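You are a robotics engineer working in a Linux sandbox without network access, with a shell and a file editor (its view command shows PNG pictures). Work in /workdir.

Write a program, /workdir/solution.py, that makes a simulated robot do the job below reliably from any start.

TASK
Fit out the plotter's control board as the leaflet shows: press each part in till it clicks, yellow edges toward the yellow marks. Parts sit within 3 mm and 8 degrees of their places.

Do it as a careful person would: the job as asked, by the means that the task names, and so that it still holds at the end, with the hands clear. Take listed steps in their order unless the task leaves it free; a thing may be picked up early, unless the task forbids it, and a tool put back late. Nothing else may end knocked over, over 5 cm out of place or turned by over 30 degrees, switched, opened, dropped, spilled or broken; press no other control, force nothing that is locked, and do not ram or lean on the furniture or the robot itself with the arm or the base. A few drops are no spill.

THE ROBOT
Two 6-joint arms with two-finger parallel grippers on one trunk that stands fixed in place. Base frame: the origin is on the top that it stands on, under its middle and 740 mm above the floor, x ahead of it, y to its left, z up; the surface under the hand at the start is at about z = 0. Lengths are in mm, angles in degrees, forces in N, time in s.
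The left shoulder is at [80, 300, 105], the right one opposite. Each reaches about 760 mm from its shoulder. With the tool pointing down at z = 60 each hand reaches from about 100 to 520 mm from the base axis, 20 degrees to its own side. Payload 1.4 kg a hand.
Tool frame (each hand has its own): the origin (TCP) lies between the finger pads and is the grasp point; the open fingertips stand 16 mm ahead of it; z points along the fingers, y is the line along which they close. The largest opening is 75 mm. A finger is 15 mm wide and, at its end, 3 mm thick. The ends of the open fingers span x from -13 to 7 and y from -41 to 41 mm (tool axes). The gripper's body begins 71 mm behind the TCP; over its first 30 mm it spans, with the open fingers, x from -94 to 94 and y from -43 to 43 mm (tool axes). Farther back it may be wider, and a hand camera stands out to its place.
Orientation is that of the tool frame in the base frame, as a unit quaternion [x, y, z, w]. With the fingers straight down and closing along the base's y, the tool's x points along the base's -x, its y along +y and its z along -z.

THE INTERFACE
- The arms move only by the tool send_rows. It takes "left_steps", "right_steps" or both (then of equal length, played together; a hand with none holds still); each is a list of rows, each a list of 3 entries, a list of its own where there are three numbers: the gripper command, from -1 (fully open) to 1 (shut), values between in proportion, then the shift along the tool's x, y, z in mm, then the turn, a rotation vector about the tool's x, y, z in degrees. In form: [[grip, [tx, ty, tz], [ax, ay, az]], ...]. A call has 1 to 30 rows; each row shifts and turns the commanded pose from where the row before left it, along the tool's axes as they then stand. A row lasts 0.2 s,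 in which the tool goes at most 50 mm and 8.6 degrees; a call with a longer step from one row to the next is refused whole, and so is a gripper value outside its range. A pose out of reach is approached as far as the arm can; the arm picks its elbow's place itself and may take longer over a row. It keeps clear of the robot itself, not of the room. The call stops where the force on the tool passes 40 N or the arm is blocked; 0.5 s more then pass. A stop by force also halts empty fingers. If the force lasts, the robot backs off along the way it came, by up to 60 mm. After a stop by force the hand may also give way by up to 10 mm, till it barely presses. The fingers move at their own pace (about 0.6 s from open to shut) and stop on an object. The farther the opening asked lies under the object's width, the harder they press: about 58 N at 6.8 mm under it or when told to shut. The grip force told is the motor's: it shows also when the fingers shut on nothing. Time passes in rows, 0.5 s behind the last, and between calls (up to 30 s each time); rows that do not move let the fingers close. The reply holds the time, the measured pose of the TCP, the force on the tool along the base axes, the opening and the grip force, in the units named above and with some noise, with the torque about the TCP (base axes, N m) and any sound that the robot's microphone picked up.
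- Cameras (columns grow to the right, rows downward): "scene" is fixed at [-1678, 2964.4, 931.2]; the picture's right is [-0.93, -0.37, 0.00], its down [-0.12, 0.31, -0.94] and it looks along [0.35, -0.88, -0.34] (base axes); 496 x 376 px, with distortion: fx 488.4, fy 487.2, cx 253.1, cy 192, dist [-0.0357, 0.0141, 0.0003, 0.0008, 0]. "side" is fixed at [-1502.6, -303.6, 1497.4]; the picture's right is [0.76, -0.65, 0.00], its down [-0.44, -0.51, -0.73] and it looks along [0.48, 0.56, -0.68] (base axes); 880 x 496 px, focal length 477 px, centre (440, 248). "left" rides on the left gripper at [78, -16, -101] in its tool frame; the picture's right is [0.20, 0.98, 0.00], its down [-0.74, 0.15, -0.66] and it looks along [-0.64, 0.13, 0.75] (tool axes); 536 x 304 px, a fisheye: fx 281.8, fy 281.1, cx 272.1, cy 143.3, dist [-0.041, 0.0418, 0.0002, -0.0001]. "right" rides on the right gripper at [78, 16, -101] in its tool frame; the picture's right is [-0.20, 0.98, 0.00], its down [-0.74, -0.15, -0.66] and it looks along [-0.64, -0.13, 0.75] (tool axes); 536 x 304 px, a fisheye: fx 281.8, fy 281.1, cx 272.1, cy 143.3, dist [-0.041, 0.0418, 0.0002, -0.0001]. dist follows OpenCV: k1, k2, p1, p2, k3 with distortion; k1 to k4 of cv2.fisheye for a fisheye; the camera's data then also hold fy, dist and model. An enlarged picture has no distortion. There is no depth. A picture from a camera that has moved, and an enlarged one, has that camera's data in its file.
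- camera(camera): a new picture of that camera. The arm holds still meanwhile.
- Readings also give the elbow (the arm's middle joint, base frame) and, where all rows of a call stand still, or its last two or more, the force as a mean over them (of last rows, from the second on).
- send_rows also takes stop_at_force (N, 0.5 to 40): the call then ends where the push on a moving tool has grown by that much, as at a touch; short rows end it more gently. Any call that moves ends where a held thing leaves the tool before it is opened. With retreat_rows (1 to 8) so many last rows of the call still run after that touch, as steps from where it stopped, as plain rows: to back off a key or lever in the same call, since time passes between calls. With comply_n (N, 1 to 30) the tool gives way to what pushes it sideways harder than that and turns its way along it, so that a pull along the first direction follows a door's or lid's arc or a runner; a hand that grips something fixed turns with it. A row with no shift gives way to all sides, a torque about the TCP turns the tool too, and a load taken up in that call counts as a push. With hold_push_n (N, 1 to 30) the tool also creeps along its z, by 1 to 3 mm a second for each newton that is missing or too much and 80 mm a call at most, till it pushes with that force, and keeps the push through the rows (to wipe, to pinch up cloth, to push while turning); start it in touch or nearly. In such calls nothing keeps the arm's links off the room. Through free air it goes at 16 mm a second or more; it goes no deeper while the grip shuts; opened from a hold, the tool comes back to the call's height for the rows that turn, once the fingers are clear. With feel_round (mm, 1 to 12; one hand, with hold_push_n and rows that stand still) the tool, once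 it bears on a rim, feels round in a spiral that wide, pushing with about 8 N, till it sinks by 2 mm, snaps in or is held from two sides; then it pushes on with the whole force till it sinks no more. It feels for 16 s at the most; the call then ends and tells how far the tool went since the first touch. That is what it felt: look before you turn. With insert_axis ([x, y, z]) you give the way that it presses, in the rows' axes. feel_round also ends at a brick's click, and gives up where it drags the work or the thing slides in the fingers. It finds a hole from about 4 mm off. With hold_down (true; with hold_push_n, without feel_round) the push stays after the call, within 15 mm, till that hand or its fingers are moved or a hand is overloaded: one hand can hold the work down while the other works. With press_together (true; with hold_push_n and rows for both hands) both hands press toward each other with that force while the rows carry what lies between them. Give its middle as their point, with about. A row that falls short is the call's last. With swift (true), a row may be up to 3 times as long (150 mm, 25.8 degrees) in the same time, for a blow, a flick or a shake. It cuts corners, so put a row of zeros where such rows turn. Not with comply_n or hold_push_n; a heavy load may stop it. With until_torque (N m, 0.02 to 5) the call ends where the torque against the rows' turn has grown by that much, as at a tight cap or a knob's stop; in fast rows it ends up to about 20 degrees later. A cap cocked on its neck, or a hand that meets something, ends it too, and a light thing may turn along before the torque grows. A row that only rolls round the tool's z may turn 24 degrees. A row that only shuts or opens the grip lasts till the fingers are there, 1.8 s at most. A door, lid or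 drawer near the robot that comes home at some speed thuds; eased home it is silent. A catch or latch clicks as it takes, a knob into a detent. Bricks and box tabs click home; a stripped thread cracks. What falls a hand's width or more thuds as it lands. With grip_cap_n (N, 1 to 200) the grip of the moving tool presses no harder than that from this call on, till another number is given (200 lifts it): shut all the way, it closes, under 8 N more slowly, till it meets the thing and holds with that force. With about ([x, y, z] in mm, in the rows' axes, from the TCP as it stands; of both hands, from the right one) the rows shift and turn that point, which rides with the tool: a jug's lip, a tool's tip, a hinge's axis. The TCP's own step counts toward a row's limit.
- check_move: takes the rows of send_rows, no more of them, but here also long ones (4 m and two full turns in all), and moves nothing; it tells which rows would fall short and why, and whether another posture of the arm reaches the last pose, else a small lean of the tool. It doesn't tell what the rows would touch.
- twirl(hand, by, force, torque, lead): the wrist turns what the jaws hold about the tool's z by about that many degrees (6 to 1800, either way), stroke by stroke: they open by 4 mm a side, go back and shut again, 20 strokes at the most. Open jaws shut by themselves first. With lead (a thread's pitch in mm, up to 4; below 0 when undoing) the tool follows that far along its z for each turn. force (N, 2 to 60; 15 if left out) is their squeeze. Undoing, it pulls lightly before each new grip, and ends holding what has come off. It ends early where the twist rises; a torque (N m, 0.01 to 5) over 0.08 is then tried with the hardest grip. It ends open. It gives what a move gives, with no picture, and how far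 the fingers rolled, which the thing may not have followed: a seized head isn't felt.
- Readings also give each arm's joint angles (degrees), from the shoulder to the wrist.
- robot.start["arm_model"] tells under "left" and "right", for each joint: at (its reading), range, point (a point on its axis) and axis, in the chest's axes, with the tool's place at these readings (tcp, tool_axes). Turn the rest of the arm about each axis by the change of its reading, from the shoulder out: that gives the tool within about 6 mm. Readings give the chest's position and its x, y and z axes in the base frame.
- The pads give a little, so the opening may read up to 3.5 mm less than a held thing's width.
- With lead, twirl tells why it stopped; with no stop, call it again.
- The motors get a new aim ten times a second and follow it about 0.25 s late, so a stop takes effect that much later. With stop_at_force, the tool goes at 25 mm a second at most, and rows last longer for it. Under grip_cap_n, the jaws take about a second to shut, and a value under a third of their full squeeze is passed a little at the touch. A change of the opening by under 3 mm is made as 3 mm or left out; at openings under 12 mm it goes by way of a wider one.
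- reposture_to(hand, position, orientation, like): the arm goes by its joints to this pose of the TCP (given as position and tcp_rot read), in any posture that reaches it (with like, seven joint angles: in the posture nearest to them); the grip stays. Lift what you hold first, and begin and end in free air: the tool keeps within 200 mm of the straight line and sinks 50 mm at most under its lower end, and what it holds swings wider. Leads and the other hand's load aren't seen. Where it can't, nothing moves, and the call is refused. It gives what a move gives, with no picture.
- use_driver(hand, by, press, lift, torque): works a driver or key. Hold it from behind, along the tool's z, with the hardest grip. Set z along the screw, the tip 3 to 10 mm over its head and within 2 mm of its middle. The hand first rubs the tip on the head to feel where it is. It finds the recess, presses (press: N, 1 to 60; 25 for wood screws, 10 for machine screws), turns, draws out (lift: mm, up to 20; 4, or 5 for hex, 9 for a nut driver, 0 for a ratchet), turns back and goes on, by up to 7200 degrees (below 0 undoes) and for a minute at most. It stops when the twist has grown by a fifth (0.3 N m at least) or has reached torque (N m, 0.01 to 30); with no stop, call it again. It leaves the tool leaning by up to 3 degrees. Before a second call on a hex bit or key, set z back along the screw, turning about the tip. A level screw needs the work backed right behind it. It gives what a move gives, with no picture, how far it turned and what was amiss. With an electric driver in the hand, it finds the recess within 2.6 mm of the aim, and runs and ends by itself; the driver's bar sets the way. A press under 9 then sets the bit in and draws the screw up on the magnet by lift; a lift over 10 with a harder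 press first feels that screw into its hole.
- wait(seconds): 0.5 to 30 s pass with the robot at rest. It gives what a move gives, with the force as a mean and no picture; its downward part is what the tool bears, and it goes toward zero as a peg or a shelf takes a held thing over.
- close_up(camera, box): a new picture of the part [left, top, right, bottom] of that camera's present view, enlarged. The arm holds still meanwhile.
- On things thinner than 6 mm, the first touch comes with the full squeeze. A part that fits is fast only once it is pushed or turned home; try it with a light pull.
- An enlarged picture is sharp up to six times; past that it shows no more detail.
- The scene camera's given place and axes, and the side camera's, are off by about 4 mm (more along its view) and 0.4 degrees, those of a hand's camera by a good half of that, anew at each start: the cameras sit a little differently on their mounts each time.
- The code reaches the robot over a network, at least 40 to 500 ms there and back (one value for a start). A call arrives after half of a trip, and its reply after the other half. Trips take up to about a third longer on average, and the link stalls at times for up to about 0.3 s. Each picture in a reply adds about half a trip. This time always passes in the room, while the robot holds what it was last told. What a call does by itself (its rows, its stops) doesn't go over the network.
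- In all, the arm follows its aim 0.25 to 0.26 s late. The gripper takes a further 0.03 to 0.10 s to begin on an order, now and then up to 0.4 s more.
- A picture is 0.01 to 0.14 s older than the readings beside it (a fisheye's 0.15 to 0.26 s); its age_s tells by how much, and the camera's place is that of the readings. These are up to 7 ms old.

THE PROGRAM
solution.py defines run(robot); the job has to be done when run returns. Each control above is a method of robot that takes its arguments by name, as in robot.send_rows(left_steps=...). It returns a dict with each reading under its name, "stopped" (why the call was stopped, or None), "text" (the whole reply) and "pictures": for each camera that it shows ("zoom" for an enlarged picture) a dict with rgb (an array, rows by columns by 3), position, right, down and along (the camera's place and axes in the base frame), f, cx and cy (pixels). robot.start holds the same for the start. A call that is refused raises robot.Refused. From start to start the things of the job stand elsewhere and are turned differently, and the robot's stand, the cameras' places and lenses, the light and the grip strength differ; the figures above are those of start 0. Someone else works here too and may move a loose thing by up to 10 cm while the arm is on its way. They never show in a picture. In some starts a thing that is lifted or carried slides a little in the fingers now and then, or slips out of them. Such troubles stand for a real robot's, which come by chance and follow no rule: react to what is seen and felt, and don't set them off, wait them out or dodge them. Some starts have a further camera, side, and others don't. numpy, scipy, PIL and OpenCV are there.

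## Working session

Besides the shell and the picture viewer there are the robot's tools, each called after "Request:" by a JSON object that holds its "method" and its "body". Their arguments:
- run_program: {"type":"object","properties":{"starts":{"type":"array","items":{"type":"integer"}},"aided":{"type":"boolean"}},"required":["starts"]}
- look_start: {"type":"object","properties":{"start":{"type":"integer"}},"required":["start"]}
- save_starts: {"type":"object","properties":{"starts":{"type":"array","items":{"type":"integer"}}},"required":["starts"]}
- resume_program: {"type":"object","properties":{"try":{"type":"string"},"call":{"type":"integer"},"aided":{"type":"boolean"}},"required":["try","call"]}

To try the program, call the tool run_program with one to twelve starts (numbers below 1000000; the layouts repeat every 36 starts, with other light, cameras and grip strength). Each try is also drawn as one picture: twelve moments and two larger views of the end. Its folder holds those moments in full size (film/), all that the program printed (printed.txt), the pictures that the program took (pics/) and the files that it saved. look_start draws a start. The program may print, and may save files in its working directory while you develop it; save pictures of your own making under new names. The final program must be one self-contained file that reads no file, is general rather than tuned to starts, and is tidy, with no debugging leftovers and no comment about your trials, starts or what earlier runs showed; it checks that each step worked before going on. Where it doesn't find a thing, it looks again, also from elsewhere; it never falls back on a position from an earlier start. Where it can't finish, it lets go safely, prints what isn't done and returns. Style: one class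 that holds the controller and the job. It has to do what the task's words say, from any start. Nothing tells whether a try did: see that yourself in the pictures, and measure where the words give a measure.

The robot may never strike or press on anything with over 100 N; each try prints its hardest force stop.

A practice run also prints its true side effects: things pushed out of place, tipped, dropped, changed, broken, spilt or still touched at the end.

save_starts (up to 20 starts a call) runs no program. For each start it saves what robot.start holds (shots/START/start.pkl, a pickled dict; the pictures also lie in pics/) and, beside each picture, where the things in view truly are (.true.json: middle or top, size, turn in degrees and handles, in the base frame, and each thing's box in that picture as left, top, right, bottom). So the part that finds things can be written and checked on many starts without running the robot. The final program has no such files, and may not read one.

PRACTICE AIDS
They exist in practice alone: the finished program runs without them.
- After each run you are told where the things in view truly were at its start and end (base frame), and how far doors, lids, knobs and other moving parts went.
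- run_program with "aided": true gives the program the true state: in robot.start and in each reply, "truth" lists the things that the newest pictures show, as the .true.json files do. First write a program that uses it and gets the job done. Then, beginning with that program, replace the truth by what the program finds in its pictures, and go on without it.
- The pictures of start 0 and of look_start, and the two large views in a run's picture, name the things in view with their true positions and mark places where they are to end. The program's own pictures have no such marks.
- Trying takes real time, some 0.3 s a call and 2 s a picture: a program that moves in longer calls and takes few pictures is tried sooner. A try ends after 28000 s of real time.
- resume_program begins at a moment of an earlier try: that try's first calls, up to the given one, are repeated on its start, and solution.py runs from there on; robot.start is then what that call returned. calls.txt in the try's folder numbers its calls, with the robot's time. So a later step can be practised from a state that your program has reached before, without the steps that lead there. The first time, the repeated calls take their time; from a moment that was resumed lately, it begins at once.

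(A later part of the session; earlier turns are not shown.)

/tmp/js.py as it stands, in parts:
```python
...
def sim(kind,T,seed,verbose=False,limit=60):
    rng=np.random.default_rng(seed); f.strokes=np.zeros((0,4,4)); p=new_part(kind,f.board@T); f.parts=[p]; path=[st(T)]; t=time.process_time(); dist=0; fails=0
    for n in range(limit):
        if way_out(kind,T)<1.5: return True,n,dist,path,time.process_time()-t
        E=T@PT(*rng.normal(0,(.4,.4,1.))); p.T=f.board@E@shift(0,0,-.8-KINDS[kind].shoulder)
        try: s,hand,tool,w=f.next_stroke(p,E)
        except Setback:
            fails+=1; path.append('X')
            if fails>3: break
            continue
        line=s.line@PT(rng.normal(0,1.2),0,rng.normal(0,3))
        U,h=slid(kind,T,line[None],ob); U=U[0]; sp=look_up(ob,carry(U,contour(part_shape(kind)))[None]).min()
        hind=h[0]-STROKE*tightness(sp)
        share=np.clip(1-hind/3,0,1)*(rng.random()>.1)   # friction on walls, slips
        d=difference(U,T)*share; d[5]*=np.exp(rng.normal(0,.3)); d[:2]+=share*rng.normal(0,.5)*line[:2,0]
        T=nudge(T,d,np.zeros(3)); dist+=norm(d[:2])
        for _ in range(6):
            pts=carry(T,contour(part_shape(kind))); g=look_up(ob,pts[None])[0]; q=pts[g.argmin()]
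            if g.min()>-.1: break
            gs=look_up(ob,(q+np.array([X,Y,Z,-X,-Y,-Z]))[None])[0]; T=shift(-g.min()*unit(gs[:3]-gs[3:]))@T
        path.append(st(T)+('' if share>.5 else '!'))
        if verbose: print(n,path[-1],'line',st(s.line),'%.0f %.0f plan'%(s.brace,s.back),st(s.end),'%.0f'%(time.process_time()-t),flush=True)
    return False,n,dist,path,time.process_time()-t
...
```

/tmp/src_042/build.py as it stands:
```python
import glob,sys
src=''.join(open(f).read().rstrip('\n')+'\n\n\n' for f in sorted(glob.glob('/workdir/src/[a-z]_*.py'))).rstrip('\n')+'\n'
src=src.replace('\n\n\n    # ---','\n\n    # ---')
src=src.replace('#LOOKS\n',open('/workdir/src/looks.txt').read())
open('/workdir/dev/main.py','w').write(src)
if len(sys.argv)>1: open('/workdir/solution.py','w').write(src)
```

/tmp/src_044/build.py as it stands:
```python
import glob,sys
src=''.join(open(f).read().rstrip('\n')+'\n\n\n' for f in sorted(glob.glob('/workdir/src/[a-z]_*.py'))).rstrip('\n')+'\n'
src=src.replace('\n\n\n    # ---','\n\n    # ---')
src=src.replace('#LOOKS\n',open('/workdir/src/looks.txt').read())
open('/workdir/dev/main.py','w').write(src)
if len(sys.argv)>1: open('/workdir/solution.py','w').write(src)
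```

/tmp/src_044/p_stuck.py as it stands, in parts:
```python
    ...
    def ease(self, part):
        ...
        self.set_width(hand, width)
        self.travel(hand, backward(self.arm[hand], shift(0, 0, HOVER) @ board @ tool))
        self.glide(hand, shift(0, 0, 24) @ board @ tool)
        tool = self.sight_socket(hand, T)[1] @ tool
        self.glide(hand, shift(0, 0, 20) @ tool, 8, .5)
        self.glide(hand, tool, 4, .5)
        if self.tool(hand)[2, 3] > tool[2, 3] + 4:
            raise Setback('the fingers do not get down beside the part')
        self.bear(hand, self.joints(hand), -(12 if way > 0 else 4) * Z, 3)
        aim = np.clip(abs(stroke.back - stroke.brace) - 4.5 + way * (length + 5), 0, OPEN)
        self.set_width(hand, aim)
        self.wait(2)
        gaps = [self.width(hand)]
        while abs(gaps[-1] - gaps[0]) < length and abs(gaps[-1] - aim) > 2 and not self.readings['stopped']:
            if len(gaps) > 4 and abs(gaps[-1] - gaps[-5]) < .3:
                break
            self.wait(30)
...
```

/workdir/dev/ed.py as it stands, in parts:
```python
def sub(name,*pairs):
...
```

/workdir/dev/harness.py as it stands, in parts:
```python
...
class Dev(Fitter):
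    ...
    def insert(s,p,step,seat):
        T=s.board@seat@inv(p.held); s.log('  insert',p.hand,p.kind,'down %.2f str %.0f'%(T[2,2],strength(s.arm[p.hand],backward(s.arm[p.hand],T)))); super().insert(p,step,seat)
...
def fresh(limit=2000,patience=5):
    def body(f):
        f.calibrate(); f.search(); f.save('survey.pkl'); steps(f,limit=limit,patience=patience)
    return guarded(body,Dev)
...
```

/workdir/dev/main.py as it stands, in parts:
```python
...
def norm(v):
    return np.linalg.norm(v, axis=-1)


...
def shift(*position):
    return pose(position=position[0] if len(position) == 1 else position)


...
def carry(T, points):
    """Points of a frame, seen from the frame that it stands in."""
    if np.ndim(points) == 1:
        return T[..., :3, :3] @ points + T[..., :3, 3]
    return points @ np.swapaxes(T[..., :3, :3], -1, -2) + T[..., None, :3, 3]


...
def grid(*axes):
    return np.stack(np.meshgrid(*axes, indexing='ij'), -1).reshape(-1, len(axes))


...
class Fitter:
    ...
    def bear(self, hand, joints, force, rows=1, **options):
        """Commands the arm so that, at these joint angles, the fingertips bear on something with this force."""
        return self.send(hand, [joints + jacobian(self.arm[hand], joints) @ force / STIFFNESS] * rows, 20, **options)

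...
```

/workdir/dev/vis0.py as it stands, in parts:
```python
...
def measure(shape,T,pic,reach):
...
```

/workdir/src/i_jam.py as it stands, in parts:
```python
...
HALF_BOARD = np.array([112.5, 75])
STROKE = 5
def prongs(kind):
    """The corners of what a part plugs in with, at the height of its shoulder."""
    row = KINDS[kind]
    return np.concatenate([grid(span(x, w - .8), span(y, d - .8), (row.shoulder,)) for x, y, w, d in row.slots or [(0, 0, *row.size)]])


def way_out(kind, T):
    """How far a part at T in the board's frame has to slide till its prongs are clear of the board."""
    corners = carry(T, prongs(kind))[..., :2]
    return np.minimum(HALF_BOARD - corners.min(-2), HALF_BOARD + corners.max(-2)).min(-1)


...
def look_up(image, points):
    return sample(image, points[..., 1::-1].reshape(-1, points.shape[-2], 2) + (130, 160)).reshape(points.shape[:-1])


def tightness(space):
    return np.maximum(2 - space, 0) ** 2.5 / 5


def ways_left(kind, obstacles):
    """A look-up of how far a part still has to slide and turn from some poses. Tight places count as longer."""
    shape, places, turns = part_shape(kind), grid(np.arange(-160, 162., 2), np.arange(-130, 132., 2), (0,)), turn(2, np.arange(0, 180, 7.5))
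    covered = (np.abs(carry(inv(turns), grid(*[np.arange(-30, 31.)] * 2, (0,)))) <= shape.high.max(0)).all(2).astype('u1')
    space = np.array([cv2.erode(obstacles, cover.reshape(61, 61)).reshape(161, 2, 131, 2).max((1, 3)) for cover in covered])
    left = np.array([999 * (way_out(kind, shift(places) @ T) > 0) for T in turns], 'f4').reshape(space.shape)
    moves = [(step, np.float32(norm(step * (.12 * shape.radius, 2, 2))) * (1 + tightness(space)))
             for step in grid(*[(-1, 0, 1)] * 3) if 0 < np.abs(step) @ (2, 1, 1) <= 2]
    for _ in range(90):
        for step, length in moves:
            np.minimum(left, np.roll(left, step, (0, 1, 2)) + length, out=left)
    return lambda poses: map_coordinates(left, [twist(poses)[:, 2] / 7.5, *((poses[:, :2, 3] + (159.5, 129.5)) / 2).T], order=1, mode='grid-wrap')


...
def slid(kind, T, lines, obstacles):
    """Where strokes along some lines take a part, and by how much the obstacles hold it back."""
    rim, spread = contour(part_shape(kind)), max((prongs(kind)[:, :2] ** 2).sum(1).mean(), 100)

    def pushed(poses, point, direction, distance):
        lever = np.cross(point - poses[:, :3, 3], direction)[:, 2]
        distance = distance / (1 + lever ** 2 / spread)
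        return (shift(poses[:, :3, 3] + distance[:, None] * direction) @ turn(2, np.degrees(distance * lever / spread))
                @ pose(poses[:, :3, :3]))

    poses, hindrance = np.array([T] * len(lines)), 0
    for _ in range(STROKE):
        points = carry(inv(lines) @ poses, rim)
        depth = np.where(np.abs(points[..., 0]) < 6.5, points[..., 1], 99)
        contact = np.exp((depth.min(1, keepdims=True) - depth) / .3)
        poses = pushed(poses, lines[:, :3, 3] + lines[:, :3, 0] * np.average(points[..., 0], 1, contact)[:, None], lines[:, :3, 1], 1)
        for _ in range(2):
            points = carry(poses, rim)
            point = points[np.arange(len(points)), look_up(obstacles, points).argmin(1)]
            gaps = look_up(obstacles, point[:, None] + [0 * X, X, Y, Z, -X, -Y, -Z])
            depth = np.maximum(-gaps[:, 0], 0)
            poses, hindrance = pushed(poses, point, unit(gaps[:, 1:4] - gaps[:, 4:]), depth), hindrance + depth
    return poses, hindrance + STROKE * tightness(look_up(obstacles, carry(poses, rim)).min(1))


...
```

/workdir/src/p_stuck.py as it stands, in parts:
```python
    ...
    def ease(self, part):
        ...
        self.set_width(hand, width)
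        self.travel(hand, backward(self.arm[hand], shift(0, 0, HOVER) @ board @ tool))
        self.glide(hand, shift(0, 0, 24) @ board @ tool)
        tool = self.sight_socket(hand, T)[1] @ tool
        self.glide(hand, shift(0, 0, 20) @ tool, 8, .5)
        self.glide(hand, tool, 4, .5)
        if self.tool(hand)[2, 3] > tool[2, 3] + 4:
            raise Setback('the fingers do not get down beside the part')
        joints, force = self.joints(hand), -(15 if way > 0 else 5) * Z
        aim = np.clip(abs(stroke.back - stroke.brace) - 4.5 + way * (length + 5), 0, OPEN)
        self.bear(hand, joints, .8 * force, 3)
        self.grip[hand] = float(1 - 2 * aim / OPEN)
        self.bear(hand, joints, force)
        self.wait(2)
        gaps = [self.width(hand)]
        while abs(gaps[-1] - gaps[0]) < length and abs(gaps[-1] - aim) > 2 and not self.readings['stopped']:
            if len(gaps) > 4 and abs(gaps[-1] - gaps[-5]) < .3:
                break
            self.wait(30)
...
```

```bash
cd /workdir; for d in 042_start3 041_start3 042_start14 042_start17 042_start8 042_start15 044_start24; do echo $d; grep -E " jam " runs/$d/log.txt | sed -E 's/.* jam ([a-z ]+) \[ *([-0-9.]+) +([-0-9.]+) *\] ([-0-9]+) out ([-0-9.]+).*tilt ([0-9]+).*/\2,\3,\4 t\6/' | grep -v jam | tail -24 | tr '\n' '|' | cut -c1-700; echo; done
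```

```text
042_start3
92.,-18.4,117 t0|96.4,-17.1,108 t0|101.2,-17.6,99 t0|107.2,-17.,97 t3|106.9,-17.1,97 t2|105.7,-17.3,98 t2|108.5,-17.2,99 t2|108.,-17.2,99 t2|109.,-16.7,104 t2|109.1,-17.2,107 t2|109.4,-17.3,106 t2|109.2,-17.3,107 t2|109.8,-18.,107 t2|109.5,-19.1,107 t2|109.6,-19.9,107 t2|110.5,-19.5,108 t2|109.9,-20.2,108 t2|110.4,-20.4,108 t2|110.,-20.6,108 t2|109.8,-20.6,109 t2|111.8,-20.9,116 t1|

041_start3
91.3,-18.2,117 t0|96.5,-17.1,108 t0|101.2,-17.7,100 t0|106.7,-17.2,96 t3|108.1,-17.3,96 t2|107.9,-17.,96 t2|107.3,-16.9,97 t2|109.1,-16.3,102 t2|108.8,-16.6,103 t2|109.4,-16.6,103 t2|109.5,-16.7,104 t2|109.2,-16.8,104 t2|109.3,-17.1,105 t2|109.3,-16.9,105 t2|109.9,-16.9,107 t2|109.5,-17.1,106 t2|109.9,-16.8,108 t2|110.2,-16.9,108 t2|110.1,-16.9,108 t2|110.3,-17.1,108 t2|111.,-18.8,112 t1|

042_start14
74.2,-8.2,-137 t0|77.5,-11.7,-136 t0|81.9,-14.4,-126 t0|84.9,-15.5,-118 t0|88.9,-16.8,-112 t0|94.2,-16.8,-107 t0|99.3,-16.3,-99 t0|103.6,-16.,-90 t0|106.,-17.8,-95 t0|108.4,-14.1,-92 t2|112.7,-15.3,-103 t4|

042_start17
77.7,16.7,49 t0|79.7,20.5,53 t0|82.9,23.,48 t0|84.,23.8,45 t0|87.9,26.1,39 t0|93.3,24.4,41 t0|98.5,22.8,44 t0|102.8,21.4,50 t0|105.6,19.,47 t1|107.2,23.3,52 t1|109.2,27.4,60 t1|113.1,29.5,63 t4|112.7,30.7,65 t5|-66.4,-21.,-8 t0|-72.,-22.5,-6 t0|-77.5,-21.6,-6 t0|-82.9,-23.1,-3 t0|-88.3,-22.9,-5 t0|-93.4,-24.7,-3 t0|-98.2,-25.8,1 t0|-102.5,-27.5,5 t0|-107.6,-29.5,10 t0|-111.5,-31.7,17 t1|-116.4,-31.,10 t2|

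042_start8
-38.5,31.7,5 t0|-33.9,29.6,5 t0|-29.5,31.6,8 t0|-24.5,33.1,12 t0|-19.8,30.9,13 t0|-14.5,33.3,13 t0|-16.7,38.5,21 t0|-11.9,39.9,25 t0|-9.8,35.4,31 t0|-12.5,38.6,37 t0|-16.2,41.4,45 t0|-14.1,46.,51 t0|-13.,50.6,61 t0|-11.6,54.7,66 t0|-11.,55.9,67 t0|-11.6,59.1,68 t0|-9.9,63.1,68 t0|-9.6,63.,69 t0|-7.9,67.5,65 t0|-7.8,67.6,65 t0|-6.5,71.2,63 t0|-6.3,71.3,63 t0|-1.8,74.4,58 t1|2.6,77.6,49 t1|

042_start15
-8.4,75.5,-142 t0|-8.5,75.4,-142 t0|-10.6,74.,-135 t3|-10.9,73.9,-134 t3|-11.,73.8,-134 t3|-14.8,75.4,-127 t3|-19.1,77.3,-121 t3|-19.5,77.,-121 t3|-23.4,78.6,-114 t3|-24.2,82.7,-130 t5|-24.8,83.7,-133 t1|

044_start24
108.3,55.8,101 t2|108.9,55.5,101 t2|108.5,55.5,101 t2|108.3,55.6,101 t2|103.2,56.,92 t0|105.7,56.5,95 t3|108.3,56.,99 t2|107.8,55.8,100 t2|108.5,56.2,101 t2|108.5,55.5,102 t2|108.2,55.8,103 t2|104.,56.3,92 t0|105.7,56.1,97 t2|101.8,54.7,99 t0|97.9,56.2,92 t0|98.7,59.8,96 t0|100.5,59.8,98 t0|102.5,60.5,112 t3|102.9,59.4,109 t0|102.8,58.,108 t0|106.7,59.3,133 t1|106.5,59.8,136 t1|112.,56.7,135 t1|114.7,58.9,130 t2|
```

```bash
cd /workdir/dev; python3 - <<'E'
from ed import sub
sub('i_jam.py','''def ways_left(''','''def tipping(kind, T):
    """How badly a part tips and catches at the board's edge, which it does when it lies broadside to that."""
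    inside = (HALF_BOARD - np.abs(T[..., :2, 3])).min(-1)
    return (inside < 9) * np.maximum(.9 * prongs(kind)[:, :2].max() + inside - way_out(kind, T), 0) ** 2 / 4


def ways_left(''',
'''Tight places count as longer.''','''Bad places count as longer.''',
'''    left = np.array([999 * (way_out(kind, shift(places) @ T) > 0) for T in turns], 'f4').reshape(space.shape)
    moves = [(step, np.float32(norm(step * (.12 * shape.radius, 2, 2))) * (1 + tightness(space)))
             for step in grid(*[(-1, 0, 1)] * 3) if 0 < np.abs(step) @ (2, 1, 1) <= 2]
''','''    out, tip = (np.array([measure(kind, shift(places) @ T) for T in turns], 'f4').reshape(space.shape) for measure in (way_out, tipping))
    left, drag = np.float32(999) * (out > 0), 1 + tightness(space) + tip
    moves = [(step, np.float32(norm(step * (.12 * shape.radius, 2, 2))) * drag)
             for step in grid(*[(-1, 0, 1)] * 3) if 0 < np.abs(step) @ (2, 1, 1) <= 2]
''',
'''hindrance + STROKE * tightness(look_up(obstacles, carry(poses, rim)).min(1))''','''hindrance + STROKE * (tightness(look_up(obstacles, carry(poses, rim)).min(1)) + tipping(kind, poses) / 2)''',
'''and by how much the obstacles hold it back''','''and by how much it is held back''')
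sub('p_stuck.py','''-(15 if way > 0 else 5) * Z''','''-(12 if way > 0 else 4) * Z''','''self.bear(hand, joints, .8 * force, 3)''','''self.bear(hand, joints, .9 * force, 3)''')
E
cd ..; python3 src/build.py; sed -i "s/hind=h\[0\]-STROKE\*tightness(sp)/hind=h[0]-STROKE*(tightness(sp)+tipping(kind,U)\/2)/" /tmp/js.py
(timeout 280 python3 /tmp/js.py motor_plug,89.8,52.1,125,0 motor_plug,107.3,53.3,92,0 motor_plug,92,-18.4,117,0 motor_plug,74,-8,-137,0 motor_plug,-12,71,117,0 motor_plug,3,-15,169,0 motor_plug,-38.5,31.7,5,0 motor_plug,59.4,-39.2,-2,0 > /tmp/o1.txt 2>&1 &) ; timeout 280 python3 /tmp/js.py controller,-60,-66,5,0 controller,54.8,79.3,49,0 controller,-72,79,-94,0 power_plug,78,17,49,0 power_plug,16,66,-109,0 display,-8.4,75.5,-142,0 display,-88,-76,-27,0 fuse,50,-60,0,0 stepper,36.5,-28.7,-67,0 motor_plug,39,68.3,50,0 motor_plug,-19,-43.6,156,0| cut -c1-420; cat /tmp/o1.txt | cut -c1-520
```

```text
controller,-60,-66,5,0 True 21 70 mm cpu 39 (-60 -66 5) (-58 -64 -6) (-58 -64 -6)! (-63 -63 -2) (-66 -65 -6) (-71 -65 -3) (-76 -65 -1) (-76 -65 -1)! (-80 -66 3) (-76 -64 1) (-80 -64 -4) (-77 -64 -12) (-81 -65 -18) (-81 -69 -25) (-81 -69 -25)! (-81 -69 -25)! (-83 -72 -29) (-84 -77 -27) (-84 -82 -31) (-84 -82 -31)! (-84 -87 -31) (-85 -92 -28)
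controller,54.8,79.3,49,0 True 4 15 mm cpu 5 (55 79 49) (53 84 44) (53 84 44)! (51 88 44) (53 93 44)
controller,-72,79,-94,0 True 4 15 mm cpu 5 (-72 79 -94) (-73 84 -89) (-73 84 -89)! (-76 88 -91) (-75 93 -92)
power_plug,78,17,49,0 True 13 53 mm cpu 13 (78 17 49) (79 21 60) (79 21 60)! (82 24 53) (87 26 50) (91 24 62) (96 23 73) (96 23 73)! (101 24 71) (104 20 73) (107 16 66) (110 20 63) (112 24 68) (117 26 71)
power_plug,16,66,-109,0 True 6 24 mm cpu 6 (16 66 -109) (12 68 -105) (12 68 -105)! (7 71 -103) (11 74 -106) (12 78 -93) (13 83 -85)
display,-8.4,75.5,-142,0 True 5 18 mm cpu 7 (-8 76 -142) (-6 79 -131) (-6 79 -131)! (-8 82 -125) (-6 87 -126) (-4 91 -118)
display,-88,-76,-27,0 True 4 14 mm cpu 6 (-88 -76 -27) (-89 -80 -35) (-89 -80 -35)! (-89 -85 -39) (-91 -90 -35)
fuse,50,-60,0,0 True 9 29 mm cpu 11 (50 -60 0) (51 -63 21) (51 -63 21)! (54 -65 31) (57 -67 41) (59 -69 56) (57 -74 57) (57 -74 57)! (55 -78 61) (55 -83 54)
stepper,36.5,-28.7,-67,0 True 16 55 mm cpu 23 (36 -29 -67) (37 -33 -77) (37 -33 -77)! (36 -38 -84) (39 -42 -84) (37 -47 -86) (39 -51 -81) (39 -51 -81)! (41 -56 -69) (41 -60 -76) (39 -65 -82) (40 -70 -84) (41 -73 -73) (41 -78 -78) (41 -78 -78)! (41 -78 -78)! (40 -82 -86)
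motor_plug,39,68.3,50,0 True 5 19 mm cpu 5 (39 68 50) (37 72 35) (37 72 35)! (40 76 39) (37 80 36) (39 84 39)
motor_plug,-19,-43.6,156,0 True 12 49 mm cpu 13 (-19 -44 156) (-22 -47 141) (-22 -47 141)! (-24 -51 144) (-22 -56 146) (-20 -60 145) (-23 -64 144) (-23 -64 144)! (-21 -68 145) (-24 -73 147) (-22 -77 141) (-24 -82 140) (-28 -85 143)
motor_plug,89.8,52.1,125,0 True 10 36 mm cpu 9 (90 52 125) (90 57 124) (90 57 124)! (92 60 135) (91 64 126) (91 69 126) (91 74 123) (91 74 123)! (91 79 129) (93 82 142) (96 86 140)
motor_plug,107.3,53.3,92,0 True 10 35 mm cpu 9 (107 53 92) (102 54 87) (102 54 87)! (99 55 77) (103 55 67) (107 57 54) (111 57 40) (111 57 40)! (116 57 52) (120 60 45) (125 60 46)
motor_plug,92,-18.4,117,0 True 9 33 mm cpu 8 (92 -18 117) (95 -21 133) (95 -21 133)! (100 -22 132) (105 -24 135) (109 -23 133) (114 -22 134) (114 -22 134)! (119 -24 143) (123 -25 134)
motor_plug,74,-8,-137,0 True 13 54 mm cpu 13 (74 -8 -137) (75 -13 -139) (75 -13 -139)! (78 -17 -136) (83 -19 -134) (88 -18 -133) (92 -20 -125) (92 -20 -125)! (97 -18 -122) (101 -17 -130) (106 -16 -132) (111 -16 -126) (115 -14 -131) (120 -14 -132)
motor_plug,-12,71,117,0 True 4 14 mm cpu 4 (-12 71 117) (-13 75 104) (-13 75 104)! (-11 80 104) (-12 85 102)
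motor_plug,3,-15,169,0 True 24 89 mm cpu 27 (3 -15 169) (-2 -15 -178) (-2 -15 -178)! (-6 -13 -177) (-8 -17 -170) (-11 -20 -156) (-13 -23 -139) (-13 -23 -139)! (-15 -28 -140) (-14 -33 -139) (-16 -38 -144) (-15 -43 -151) (-16 -46 -137) (-14 -51 -144) (-14 -51 -144)! (-14 -51 -144)! (-16 -54 -139) (-15 -59 -142) (-13 -64 -139) (-13 -64 -139)! (-10 -68 -144) (-7 -72 -144) (-5 -76 -144) (-3 -81 -148) (-5 -85 -148)
motor_plug,-38.5,31.7,5,0 True 21 74 mm cpu 23 (-38 32 5) (-43 33 -5) (-43 33 -5)! (-47 36 -5) (-51 38 -10) (-56 38 -23) (-53 40 -44) (-53 40 -44)! (-55 44 -63) (-55 48 -71) (-56 53 -78) (-55 57 -89) (-56 62 -82) (-56 66 -88) (-56 66 -88)! (-56 66 -88)! (-57 71 -89) (-61 74 -91) (-63 79 -87) (-63 79 -87)! (-66 82 -86) (-68 87 -85)
motor_plug,59.4,-39.2,-2,0 True 13 52 mm cpu 14 (59 -39 -2) (57 -42 -20) (57 -42 -20)! (58 -47 -27) (56 -51 -31) (58 -55 -37) (60 -59 -39) (60 -59 -39)! (62 -64 -30) (58 -68 -33) (60 -72 -39) (57 -76 -43) (57 -80 -36) (54 -85 -38)
```

```bash
cd /workdir/dev; python3 - <<'E'
from ed import sub
sub('i_jam.py','''np.maximum(.9 * prongs(kind)[:, :2].max() + inside''','''np.maximum(min(prongs(kind)[:, :2].max(), 9.5) + inside''',
'''"""How badly a part tips and catches at the board's edge, which it does when it lies broadside to that."""''','''"""How badly a part tips and catches at the board's edge, as a narrow one does that lies broadside to it."""''')
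E
cd ..; python3 src/build.py; 
(timeout 280 python3 /tmp/js.py motor_plug,89.8,52.1,125,0 motor_plug,107.3,53.3,92,0 motor_plug,92,-18.4,117,0 motor_plug,74,-8,-137,0 > /tmp/o1.txt 2>&1 &) ; timeout 280 python3 /tmp/js.py controller,-60,-66,5,0 power_plug,78,17,49,0 stepper,36.5,-28.7,-67,0 | cut -c1-420; cat /tmp/o1.txt | cut -c1-520
cat > solution.py <<'E'
import sys; sys.path.insert(0,'/workdir/dev')
from harness import *
run=fresh(limit=7500,patience=14)
E
```

```text
controller,-60,-66,5,0 True 6 24 mm cpu 9 (-60 -66 5) (-65 -67 8) (-65 -67 8)! (-69 -69 10) (-69 -74 12) (-70 -78 8) (-72 -83 5)
power_plug,78,17,49,0 True 16 57 mm cpu 16 (78 17 49) (79 21 60) (79 21 60)! (82 24 53) (87 26 50) (91 24 62) (96 23 68) (96 23 68)! (101 22 55) (104 18 59) (106 14 50) (109 10 41) (112 7 41) (117 7 38) (117 7 38)! (117 7 38)! (121 8 33)
stepper,36.5,-28.7,-67,0 True 16 58 mm cpu 22 (36 -29 -67) (37 -33 -77) (37 -33 -77)! (39 -37 -68) (38 -41 -73) (37 -46 -75) (38 -51 -71) (38 -51 -71)! (40 -55 -70) (40 -60 -70) (40 -65 -77) (41 -70 -73) (40 -75 -73) (42 -79 -75) (42 -79 -75)! (42 -79 -75)! (43 -84 -78)
motor_plug,89.8,52.1,125,0 True 9 33 mm cpu 10 (90 52 125) (90 57 124) (90 57 124)! (91 62 130) (90 67 133) (90 71 120) (90 76 112) (90 76 112)! (90 81 103) (90 85 106)
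motor_plug,107.3,53.3,92,0 True 11 39 mm cpu 12 (107 53 92) (102 53 97) (102 53 97)! (99 53 107) (102 56 114) (99 55 131) (102 53 150) (102 53 150)! (107 52 161) (112 53 162) (117 52 166) (121 52 175)
motor_plug,92,-18.4,117,0 True 9 34 mm cpu 9 (92 -18 117) (95 -21 133) (95 -21 133)! (100 -23 136) (104 -24 137) (109 -23 136) (112 -27 139) (112 -27 139)! (116 -30 131) (121 -28 132)
motor_plug,74,-8,-137,0 True 13 54 mm cpu 15 (74 -8 -137) (75 -13 -139) (75 -13 -139)! (78 -17 -136) (83 -19 -134) (88 -18 -133) (93 -17 -142) (93 -17 -142)! (97 -17 -141) (102 -16 -142) (107 -13 -140) (112 -14 -136) (116 -16 -128) (120 -14 -131)
```

Request:
{"method": "run_program", "body": {"starts": [32,33,34,35,38,39,43,45,55,56,61,64], "aided": true}}

```text
start 32: the program ran to its end; ended at 1574 s after 1104 calls; force stops 0; side effects: none; picture: runs/047_start32/film.png
truly, at the start (base frame, mm): controller module middle [158.0, 86.0, 9.0], turned 47.0 degrees; display module middle [364.0, -320.0, 12.0], turned -8.0 degrees; stepper driver module middle [428.0, 311.0, 13.0], turned -140.0 degrees; stepper driver module middle [271.0, 347.0, 12.0], turned 0.0 degrees; purple fuse middle [321.0, 159.0, 7.0], turned -54.0 degrees; relay middle [194.0, -34.0, 8.0], turned -50.0 degrees; motor plug middle [321.0, -403.0, 7.0], turned -84.0 degrees; power plug middle [426.0, -145.0, 6.0], turned 73.0 degrees; menu knob middle [471.0, -309.0, 9.0], turned -96.0 degrees; parts holder middle [315.0, -240.0, 8.0], turned -90.0 degrees; parts holder middle [257.0, 337.0, 8.0], turned -93.0 degrees; leaflet middle [610.0, -46.0, 133.0], turned -73.0 degrees
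truly, at the end (base frame, mm): controller module middle [283.0, 96.0, 30.0], turned -90.0 degrees; display module middle [285.0, 18.0, 29.0], turned -90.0 degrees; stepper driver module middle [331.0, 65.0, 33.0], turned -90.0 degrees; stepper driver module middle [331.0, 20.0, 33.0], turned -90.0 degrees; stepper driver module middle [331.0, 110.0, 33.0], turned -90.0 degrees; purple fuse middle [331.0, -20.0, 30.0], turned -90.0 degrees; relay middle [331.0, -60.0, 36.0], turned -90.0 degrees; motor plug middle [377.0, 65.0, 31.0], turned -90.0 degrees; motor plug middle [377.0, 20.0, 31.0], turned -91.0 degrees; power plug middle [377.0, -36.0, 31.0], turned -92.0 degrees; menu knob middle [283.0, -50.0, 35.0], turned -60.0 degrees; parts holder middle [257.0, 337.0, 8.0], turned -93.0 degrees; parts holder middle [315.0, -238.0, 8.0], turned -90.0 degrees

start 33: the program ran to its end; ended at 4987 s after 2124 calls; force stops 0; side effects: none; picture: runs/047_start33/film.png
truly, at the start (base frame, mm): controller module middle [476.0, 182.0, 9.0], turned -71.0 degrees; stepper driver module middle [208.0, 347.0, 13.0], turned 97.0 degrees; stepper driver module middle [414.0, 423.0, 13.0], turned -152.0 degrees; stepper driver module middle [466.0, 321.0, 13.0], turned -80.0 degrees; relay middle [326.0, -91.0, 16.0], turned 178.0 degrees; motor plug middle [486.0, 4.0, 7.0], turned -172.0 degrees; motor plug middle [451.0, 99.0, 7.0], turned 59.0 degrees; power plug middle [363.0, 211.0, 21.0], turned -30.0 degrees; menu knob middle [404.0, 61.0, 9.0], turned 53.0 degrees; leaflet middle [630.0, 209.0, 133.0], turned -87.0 degrees; parts holder middle [203.0, 485.0, 8.0], turned -113.0 degrees; parts holder middle [315.0, -40.0, 8.0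], turned -90.0 degrees
truly, at the end (base frame, mm): controller module middle [283.0, 296.0, 30.0], turned -90.0 degrees; display module middle [285.0, 218.0, 29.0], turned -90.0 degrees; stepper driver module middle [331.0, 220.0, 33.0], turned -90.0 degrees; stepper driver module middle [331.0, 265.0, 33.0], turned -90.0 degrees; stepper driver module middle [331.0, 310.0, 33.0], turned -90.0 degrees; purple fuse middle [192.0, 29.0, 2.0], turned 5.0 degrees; relay middle [331.0, 140.0, 36.0], turned -90.0 degrees; motor plug middle [377.0, 310.0, 31.0], turned -90.0 degrees; motor plug middle [377.0, 265.0, 31.0], turned -90.0 degrees; motor plug middle [377.0, 220.0, 31.0], turned -90.0 degrees; power plug middle [377.0, 164.0, 31.0], turned -90.0 degrees; menu knob middle [283.0, 150.0, 35.0], turned -117.0 degrees; parts holder middle [203.0, 486.0, 8.0], turned -113.0 degrees; parts holder middle [315.0, -45.0, 8.0], turned -91.0 degrees

start 34: the program ran to its end; ended at 6521 s after 1640 calls; force stops 0; side effects: none; picture: runs/047_start34/film.png
truly, at the start (base frame, mm): controller module middle [236.0, 201.0, 9.0], turned -84.0 degrees; stepper driver module middle [380.0, 162.0, 11.0], turned 79.0 degrees; stepper driver module middle [467.0, 216.0, 13.0], turned -100.0 degrees; stepper driver module middle [358.0, 79.0, 23.0], turned -72.0 degrees; purple fuse middle [406.0, 200.0, 2.0], turned -31.0 degrees; relay middle [202.0, -382.0, 8.0], turned 7.0 degrees; motor plug middle [321.0, -152.0, 7.0], turned -102.0 degrees; power plug middle [472.0, -244.0, 6.0], turned 63.0 degrees; menu knob middle [561.0, -256.0, 9.0], turned -38.0 degrees; parts holder middle [315.0, 300.0, 8.0], turned -90.0 degrees; parts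 holder middle [292.0, -288.0, 8.0], turned -106.0 degrees; leaflet middle [659.0, 77.0, 133.0], turned -89.0 degrees
truly, at the end (base frame, mm): controller module middle [283.0, 96.0, 30.0], turned -90.0 degrees; display module middle [285.0, 18.0, 29.0], turned -90.0 degrees; stepper driver module middle [331.0, 20.0, 33.0], turned -90.0 degrees; stepper driver module middle [331.0, 110.0, 33.0], turned -90.0 degrees; stepper driver module middle [331.0, 65.0, 33.0], turned -90.0 degrees; purple fuse middle [331.0, -20.0, 30.0], turned -90.0 degrees; relay middle [331.0, -60.0, 36.0], turned -90.0 degrees; motor plug middle [377.0, 65.0, 31.0], turned -90.0 degrees; motor plug middle [377.0, 20.0, 31.0], turned -90.0 degrees; power plug middle [377.0, -36.0, 31.0], turned -90.0 degrees; menu knob middle [283.0, -50.0, 35.0], turned 13.0 degrees; parts holder middle [292.0, -288.0, 8.0], turned -106.0 degrees; parts holder middle [315.0, 300.0, 8.0], turned -90.0 degrees

start 35: the program ran to its end; ended at 4903 s after 1867 calls; force stops 2, the hardest at 40 N; side effects: none; picture: runs/047_start35/film.png
truly, at the start (base frame, mm): display module middle [342.0, -364.0, 11.0], turned 31.0 degrees; stepper driver module middle [440.0, -200.0, 13.0], turned 159.0 degrees; stepper driver module middle [489.0, 153.0, 13.0], turned -6.0 degrees; stepper driver module middle [438.0, 93.0, 13.0], turned -48.0 degrees; purple fuse middle [374.0, 228.0, 2.0], turned 132.0 degrees; relay middle [417.0, -278.0, 11.0], turned 0.0 degrees; motor plug middle [233.0, -141.0, 10.0], turned 0.0 degrees; motor plug middle [97.0, -474.0, 7.0], turned 26.0 degrees; motor plug middle [230.0, -544.0, 7.0], turned 90.0 degrees; power plug middle [326.0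, -152.0, 21.0], turned -137.0 degrees; menu knob middle [424.0, -322.0, 9.0], turned 106.0 degrees; parts holder middle [358.0, -459.0, 8.0], turned -91.0 degrees; parts holder middle [315.0, 100.0, 8.0], turned -90.0 degrees; leaflet middle [596.0, -107.0, 133.0], turned -87.0 degrees
truly, at the end (base frame, mm): controller module middle [283.0, -104.0, 30.0], turned -90.0 degrees; display module middle [285.0, -182.0, 29.0], turned -90.0 degrees; stepper driver module middle [331.0, -180.0, 33.0], turned -90.0 degrees; stepper driver module middle [331.0, -135.0, 33.0], turned -90.0 degrees; stepper driver module middle [331.0, -90.0, 33.0], turned -90.0 degrees; purple fuse middle [331.0, -220.0, 30.0], turned -90.0 degrees; relay middle [331.0, -260.0, 36.0], turned -90.0 degrees; motor plug middle [377.0, -90.0, 31.0], turned -89.0 degrees; motor plug middle [377.0, -180.0, 31.0], turned -90.0 degrees; motor plug middle [377.0, -135.0, 31.0], turned -90.0 degrees; power plug middle [377.0, -236.0, 31.0], turned -90.0 degrees; menu knob middle [283.0, -250.0, 35.0], turned -68.0 degrees; parts holder middle [371.0, -461.0, 8.0], turned -95.0 degrees; parts holder middle [315.0, 100.0, 8.0], turned -90.0 degrees

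start 38: the program ran to its end; ended at 9196 s after 1965 calls; force stops 1, the hardest at 40 N; side effects: none; picture: runs/047_start38/film.png
truly, at the start (base frame, mm): display module middle [455.0, -63.0, 8.0], turned 164.0 degrees; stepper driver module middle [301.0, -53.0, 23.0], turned 70.0 degrees; stepper driver module middle [314.0, 342.0, 13.0], turned -81.0 degrees; purple fuse middle [430.0, 100.0, 2.0], turned -128.0 degrees; relay middle [229.0, -254.0, 15.0], turned 82.0 degrees; motor plug middle [314.0, -8.0, 21.0], turned 119.0 degrees; motor plug middle [432.0, -257.0, 7.0], turned 29.0 degrees; motor plug middle [432.0, -355.0, 7.0], turned 60.0 degrees; power plug middle [369.0, -248.0, 6.0], turned 58.0 degrees; menu knob middle [346.0, -443.0, 9.0], turned -78.0 degrees; parts holder middle [315.0, 200.0, 8.0], turned -90.0 degrees; parts holder middle [231.0, -336.0, 8.0], turned -98.0 degrees; leaflet middle [642.0, -92.0, 133.0], turned -93.0 degrees
truly, at the end (base frame, mm): controller module middle [283.0, -4.0, 30.0], turned -90.0 degrees; display module middle [455.0, -63.0, 8.0], turned 164.0 degrees; stepper driver module middle [198.0, 43.0, 13.0], turned -26.0 degrees; stepper driver module middle [181.0, -50.0, 7.0], turned 169.0 degrees; stepper driver module middle [314.0, 342.0, 13.0], turned -81.0 degrees; purple fuse middle [430.0, 100.0, 2.0], turned -128.0 degrees; relay middle [229.0, -254.0, 15.0], turned 82.0 degrees; motor plug middle [309.0, 94.0, 11.0], turned 78.0 degrees; leaflet middle [642.0, -92.0, 133.0], turned -93.0 degrees; parts holder middle [231.0, -336.0, 8.0], turned -98.0 degrees; parts holder middle [315.0, 200.0, 8.0], turned -90.0 degrees

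start 39: the program ran to its end; ended at 4876 s after 1487 calls; force stops 0; side effects: none; picture: runs/047_start39/film.png
truly, at the start (base frame, mm): controller module middle [293.0, 189.0, 9.0], turned 95.0 degrees; display module middle [349.0, -134.0, 8.0], turned -106.0 degrees; stepper driver module middle [344.0, 160.0, 11.0], turned 89.0 degrees; stepper driver module middle [230.0, 181.0, 13.0], turned -49.0 degrees; stepper driver module middle [437.0, 378.0, 13.0], turned 147.0 degrees; relay middle [398.0, -153.0, 8.0], turned 11.0 degrees; motor plug middle [413.0, -331.0, 7.0], turned 6.0 degrees; motor plug middle [307.0, -62.0, 21.0], turned 27.0 degrees; motor plug middle [462.0, -158.0, 7.0], turned 176.0 degrees; power plug middle [445.0, 37.0, 6.0], turned -70.0 degrees; menu knob middle [462.0, 129.0, 9.0], turned 111.0 degrees; parts holder middle [315.0, 300.0, 8.0], turned -90.0 degrees; parts holder middle [315.0, -240.0, 8.0], turned -90.0 degrees; leaflet middle [638.0, 63.0, 133.0], turned -95.0 degrees
truly, at the end (base frame, mm): controller module middle [283.0, 96.0, 30.0], turned -90.0 degrees; display module middle [285.0, 18.0, 29.0], turned -90.0 degrees; stepper driver module middle [331.0, 20.0, 33.0], turned -90.0 degrees; stepper driver module middle [331.0, 110.0, 33.0], turned -90.0 degrees; stepper driver module middle [331.0, 65.0, 33.0], turned -90.0 degrees; purple fuse middle [331.0, -20.0, 30.0], turned 90.0 degrees; relay middle [331.0, -60.0, 36.0], turned -90.0 degrees; motor plug middle [377.0, 110.0, 31.0], turned -91.0 degrees; motor plug middle [377.0, 20.0, 31.0], turned -90.0 degrees; motor plug middle [377.0, 65.0, 31.0], turned -90.0 degrees; power plug middle [377.0, -36.0, 31.0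], turned -91.0 degrees; menu knob middle [283.0, -50.0, 35.0], turned 86.0 degrees; parts holder middle [315.0, 300.0, 8.0], turned -90.0 degrees; parts holder middle [315.0, -240.0, 8.0], turned -90.0 degrees

start 43: the program ran to its end; ended at 3149 s after 1323 calls; force stops 0; side effects: none; picture: runs/047_start43/film.png
truly, at the start (base frame, mm): controller module middle [245.0, 208.0, 14.0], turned -54.0 degrees; display module middle [243.0, -263.0, 8.0], turned 77.0 degrees; stepper driver module middle [409.0, 23.0, 13.0], turned 4.0 degrees; stepper driver module middle [437.0, -35.0, 13.0], turned 42.0 degrees; purple fuse middle [484.0, 212.0, 2.0], turned -12.0 degrees; relay middle [462.0, -166.0, 8.0], turned 135.0 degrees; motor plug middle [412.0, -352.0, 7.0], turned -22.0 degrees; motor plug middle [337.0, -255.0, 9.0], turned 118.0 degrees; motor plug middle [419.0, -253.0, 7.0], turned 54.0 degrees; power plug middle [341.0, -136.0, 21.0], turned 161.0 degrees; menu knob middle [410.0, -180.0, 9.0], turned -57.0 degrees; parts holder middle [265.0, -390.0, 8.0], turned -90.0 degrees; leaflet middle [602.0, -213.0, 133.0], turned -91.0 degrees; parts holder middle [251.0, 142.0, 8.0], turned -90.0 degrees
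truly, at the end (base frame, mm): controller module middle [233.0, -54.0, 30.0], turned -90.0 degrees; display module middle [235.0, -132.0, 29.0], turned -90.0 degrees; stepper driver module middle [281.0, -40.0, 33.0], turned -90.0 degrees; stepper driver module middle [281.0, -85.0, 33.0], turned -90.0 degrees; stepper driver module middle [281.0, -130.0, 33.0], turned -90.0 degrees; purple fuse middle [281.0, -170.0, 30.0], turned -90.0 degrees; relay middle [281.0, -210.0, 36.0], turned -90.0 degrees; motor plug middle [327.0, -85.0, 31.0], turned -90.0 degrees; motor plug middle [327.0, -130.0, 31.0], turned -90.0 degrees; motor plug middle [327.0, -40.0, 31.0], turned -90.0 degrees; power plug middle [327.0, -186.0, 31.0], turned -90.0 degrees; menu knob middle [233.0, -200.0, 35.0], turned -64.0 degrees; parts holder middle [265.0, -390.0, 8.0], turned -90.0 degrees; parts holder middle [252.0, 142.0, 8.0], turned -90.0 degrees

start 45: the program ran to its end; ended at 2506 s after 1588 calls; force stops 0; side effects: none; picture: runs/047_start45/film.png
truly, at the start (base frame, mm): display module middle [504.0, -308.0, 8.0], turned 10.0 degrees; stepper driver module middle [374.0, -47.0, 12.0], turned -6.0 degrees; stepper driver module middle [458.0, -77.0, 13.0], turned -136.0 degrees; stepper driver module middle [434.0, 95.0, 13.0], turned -121.0 degrees; purple fuse middle [396.0, 6.0, 2.0], turned -1.0 degrees; relay middle [338.0, -387.0, 16.0], turned -112.0 degrees; motor plug middle [452.0, -428.0, 7.0], turned -120.0 degrees; motor plug middle [302.0, -355.0, 12.0], turned 147.0 degrees; motor plug middle [399.0, -304.0, 8.0], turned -12.0 degrees; power plug middle [481.0, -180.0, 6.0], turned -153.0 degrees; menu knob middle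 [174.0, -489.0, 9.0], turned 10.0 degrees; parts holder middle [300.0, -407.0, 8.0], turned -97.0 degrees; parts holder middle [315.0, 100.0, 8.0], turned -90.0 degrees; leaflet middle [644.0, -116.0, 133.0], turned -92.0 degrees
truly, at the end (base frame, mm): display module middle [285.0, -182.0, 29.0], turned -90.0 degrees; purple fuse middle [331.0, -220.0, 30.0], turned 90.0 degrees; relay middle [331.0, -260.0, 36.0], turned -90.0 degrees; motor plug middle [377.0, -90.0, 31.0], turned -89.0 degrees; motor plug middle [377.0, -180.0, 31.0], turned -89.0 degrees; motor plug middle [377.0, -135.0, 31.0], turned -90.0 degrees; power plug middle [377.0, -236.0, 31.0], turned -90.0 degrees; menu knob middle [283.0, -250.0, 35.0], turned -62.0 degrees; parts holder middle [300.0, -407.0, 8.0], turned -97.0 degrees; parts holder middle [315.0, 100.0, 8.0], turned -90.0 degrees

start 55: the program ran to its end; ended at 8395 s after 1368 calls; force stops 3, the hardest at 40 N; side effects: board relay0 is still touched; picture: runs/047_start55/film.png
truly, at the start (base frame, mm): controller module middle [414.0, 277.0, 9.0], turned 147.0 degrees; display module middle [296.0, -58.0, 15.0], turned -103.0 degrees; stepper driver module middle [444.0, 352.0, 13.0], turned -28.0 degrees; stepper driver module middle [273.0, 238.0, 23.0], turned 133.0 degrees; motor plug middle [313.0, -276.0, 7.0], turned -3.0 degrees; menu knob middle [310.0, 13.0, 9.0], turned -178.0 degrees; leaflet middle [581.0, 247.0, 133.0], turned -88.0 degrees; parts holder middle [265.0, 450.0, 8.0], turned -90.0 degrees; parts holder middle [302.0, -115.0, 8.0], turned -90.0 degrees
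truly, at the end (base frame, mm): controller module middle [233.0, 246.0, 30.0], turned -90.0 degrees; display module middle [235.0, 168.0, 29.0], turned -90.0 degrees; stepper driver module middle [281.0, 215.0, 34.0], turned -89.0 degrees; stepper driver module middle [281.0, 170.0, 33.0], turned -90.0 degrees; stepper driver module middle [281.0, 260.0, 33.0], turned -90.0 degrees; purple fuse middle [281.0, 130.0, 30.0], turned -90.0 degrees; relay middle [179.0, -48.0, 64.0], turned 68.0 degrees; motor plug middle [313.0, -276.0, 7.0], turned -3.0 degrees; motor plug middle [235.0, 7.0, 7.0], turned 159.0 degrees; motor plug middle [149.0, -213.0, 7.0], turned -29.0 degrees; power plug middle [120.0, -87.0, 6.0], turned -136.0 degrees; menu knob middle [310.0, 13.0, 9.0], turned -178.0 degrees; parts holder middle [302.0, -115.0, 8.0], turned -90.0 degrees; parts holder middle [265.0, 450.0, 8.0], turned -90.0 degrees

start 56: the program ran to its end; ended at 2538 s after 1703 calls; force stops 1, the hardest at 40 N; side effects: none; picture: runs/047_start56/film.png
truly, at the start (base frame, mm): controller module middle [287.0, 176.0, 14.0], turned 103.0 degrees; display module middle [721.0, -185.0, 8.0], turned 104.0 degrees; stepper driver module middle [386.0, 6.0, 13.0], turned -117.0 degrees; relay middle [375.0, -321.0, 8.0], turned 120.0 degrees; motor plug middle [350.0, -421.0, 7.0], turned -176.0 degrees; motor plug middle [583.0, -131.0, 7.0], turned 24.0 degrees; motor plug middle [526.0, -87.0, 7.0], turned -136.0 degrees; power plug middle [504.0, -24.0, 6.0], turned 65.0 degrees; menu knob middle [424.0, 56.0, 9.0], turned 110.0 degrees; parts holder middle [534.0, -301.0, 8.0], turned -45.0 degrees; parts holder middle [192.0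, 169.0, 8.0], turned -25.0 degrees; leaflet middle [519.0, 180.0, 133.0], turned -39.0 degrees
truly, at the end (base frame, mm): controller module middle [274.0, -86.0, 30.0], turned -45.0 degrees; display module middle [330.0, -140.0, 30.0], turned -46.0 degrees; stepper driver module middle [298.0, -42.0, 33.0], turned -45.0 degrees; stepper driver module middle [361.0, -105.0, 33.0], turned -45.0 degrees; stepper driver module middle [329.0, -74.0, 33.0], turned -45.0 degrees; purple fuse middle [389.0, -133.0, 30.0], turned -45.0 degrees; relay middle [418.0, -162.0, 36.0], turned -43.0 degrees; motor plug middle [394.0, -73.0, 31.0], turned -45.0 degrees; motor plug middle [362.0, -41.0, 31.0], turned -45.0 degrees; power plug middle [433.0, -112.0, 31.0], turned -44.0 degrees; menu knob middle [377.0, -189.0, 35.0], turned 156.0 degrees; parts holder middle [191.0, 168.0, 8.0], turned -26.0 degrees; parts holder middle [534.0, -301.0, 8.0], turned -45.0 degrees

start 61: the program ran to its end; ended at 8942 s after 1374 calls; force stops 0; side effects: none; picture: runs/047_start61/film.png
truly, at the start (base frame, mm): controller module middle [299.0, 145.0, 20.0], turned -120.0 degrees; display module middle [313.0, -60.0, 11.0], turned 153.0 degrees; stepper driver module middle [377.0, 318.0, 13.0], turned -179.0 degrees; stepper driver module middle [397.0, 261.0, 13.0], turned 57.0 degrees; stepper driver module middle [377.0, 111.0, 13.0], turned 166.0 degrees; purple fuse middle [399.0, 420.0, 2.0], turned 108.0 degrees; relay middle [91.0, -49.0, 8.0], turned 22.0 degrees; motor plug middle [480.0, -192.0, 7.0], turned 17.0 degrees; motor plug middle [292.0, -311.0, 7.0], turned -78.0 degrees; power plug middle [390.0, -308.0, 6.0], turned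 -29.0 degrees; parts holder middle [265.0, 350.0, 8.0], turned -90.0 degrees; parts holder middle [278.0, -207.0, 8.0], turned -90.0 degrees; leaflet middle [559.0, 133.0, 133.0], turned -88.0 degrees
truly, at the end (base frame, mm): controller module middle [307.0, 157.0, 20.0], turned -91.0 degrees; display module middle [313.0, -60.0, 11.0], turned 153.0 degrees; stepper driver module middle [377.0, 318.0, 13.0], turned -179.0 degrees; stepper driver module middle [397.0, 261.0, 13.0], turned 57.0 degrees; stepper driver module middle [377.0, 111.0, 13.0], turned 166.0 degrees; purple fuse middle [399.0, 420.0, 2.0], turned 108.0 degrees; relay middle [91.0, -49.0, 8.0], turned 22.0 degrees; motor plug middle [480.0, -192.0, 7.0], turned 17.0 degrees; motor plug middle [91.0, 59.0, 7.0], turned -160.0 degrees; motor plug middle [292.0, -311.0, 7.0], turned -78.0 degrees; power plug middle [390.0, -308.0, 6.0], turned -29.0 degrees; menu knob middle [142.0, -74.0, 9.0], turned 30.0 degrees; parts holder middle [265.0, 350.0, 8.0], turned -90.0 degrees; leaflet middle [559.0, 133.0, 133.0], turned -88.0 degrees; parts holder middle [278.0, -207.0, 8.0], turned -90.0 degrees

start 64: the program ran to its end; ended at 2090 s after 1204 calls; force stops 1, the hardest at 40 N; side effects: none; picture: runs/047_start64/film.png
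truly, at the start (base frame, mm): stepper driver module middle [375.0, 22.0, 13.0], turned 86.0 degrees; relay middle [346.0, -194.0, 8.0], turned -64.0 degrees; motor plug middle [270.0, -217.0, 7.0], turned -65.0 degrees; motor plug middle [348.0, -131.0, 7.0], turned -148.0 degrees; motor plug middle [320.0, -247.0, 7.0], turned -139.0 degrees; power plug middle [282.0, -332.0, 9.0], turned 0.0 degrees; leaflet middle [525.0, -191.0, 133.0], turned -89.0 degrees; parts holder middle [248.0, 225.0, 8.0], turned -97.0 degrees; parts holder middle [215.0, -340.0, 8.0], turned -90.0 degrees
truly, at the end (base frame, mm): purple fuse middle [231.0, -120.0, 30.0], turned 90.0 degrees; menu knob middle [96.0, -185.0, 9.0], turned -23.0 degrees; parts holder middle [215.0, -340.0, 8.0], turned -90.0 degrees; parts holder middle [248.0, 225.0, 8.0], turned -97.0 degrees
```

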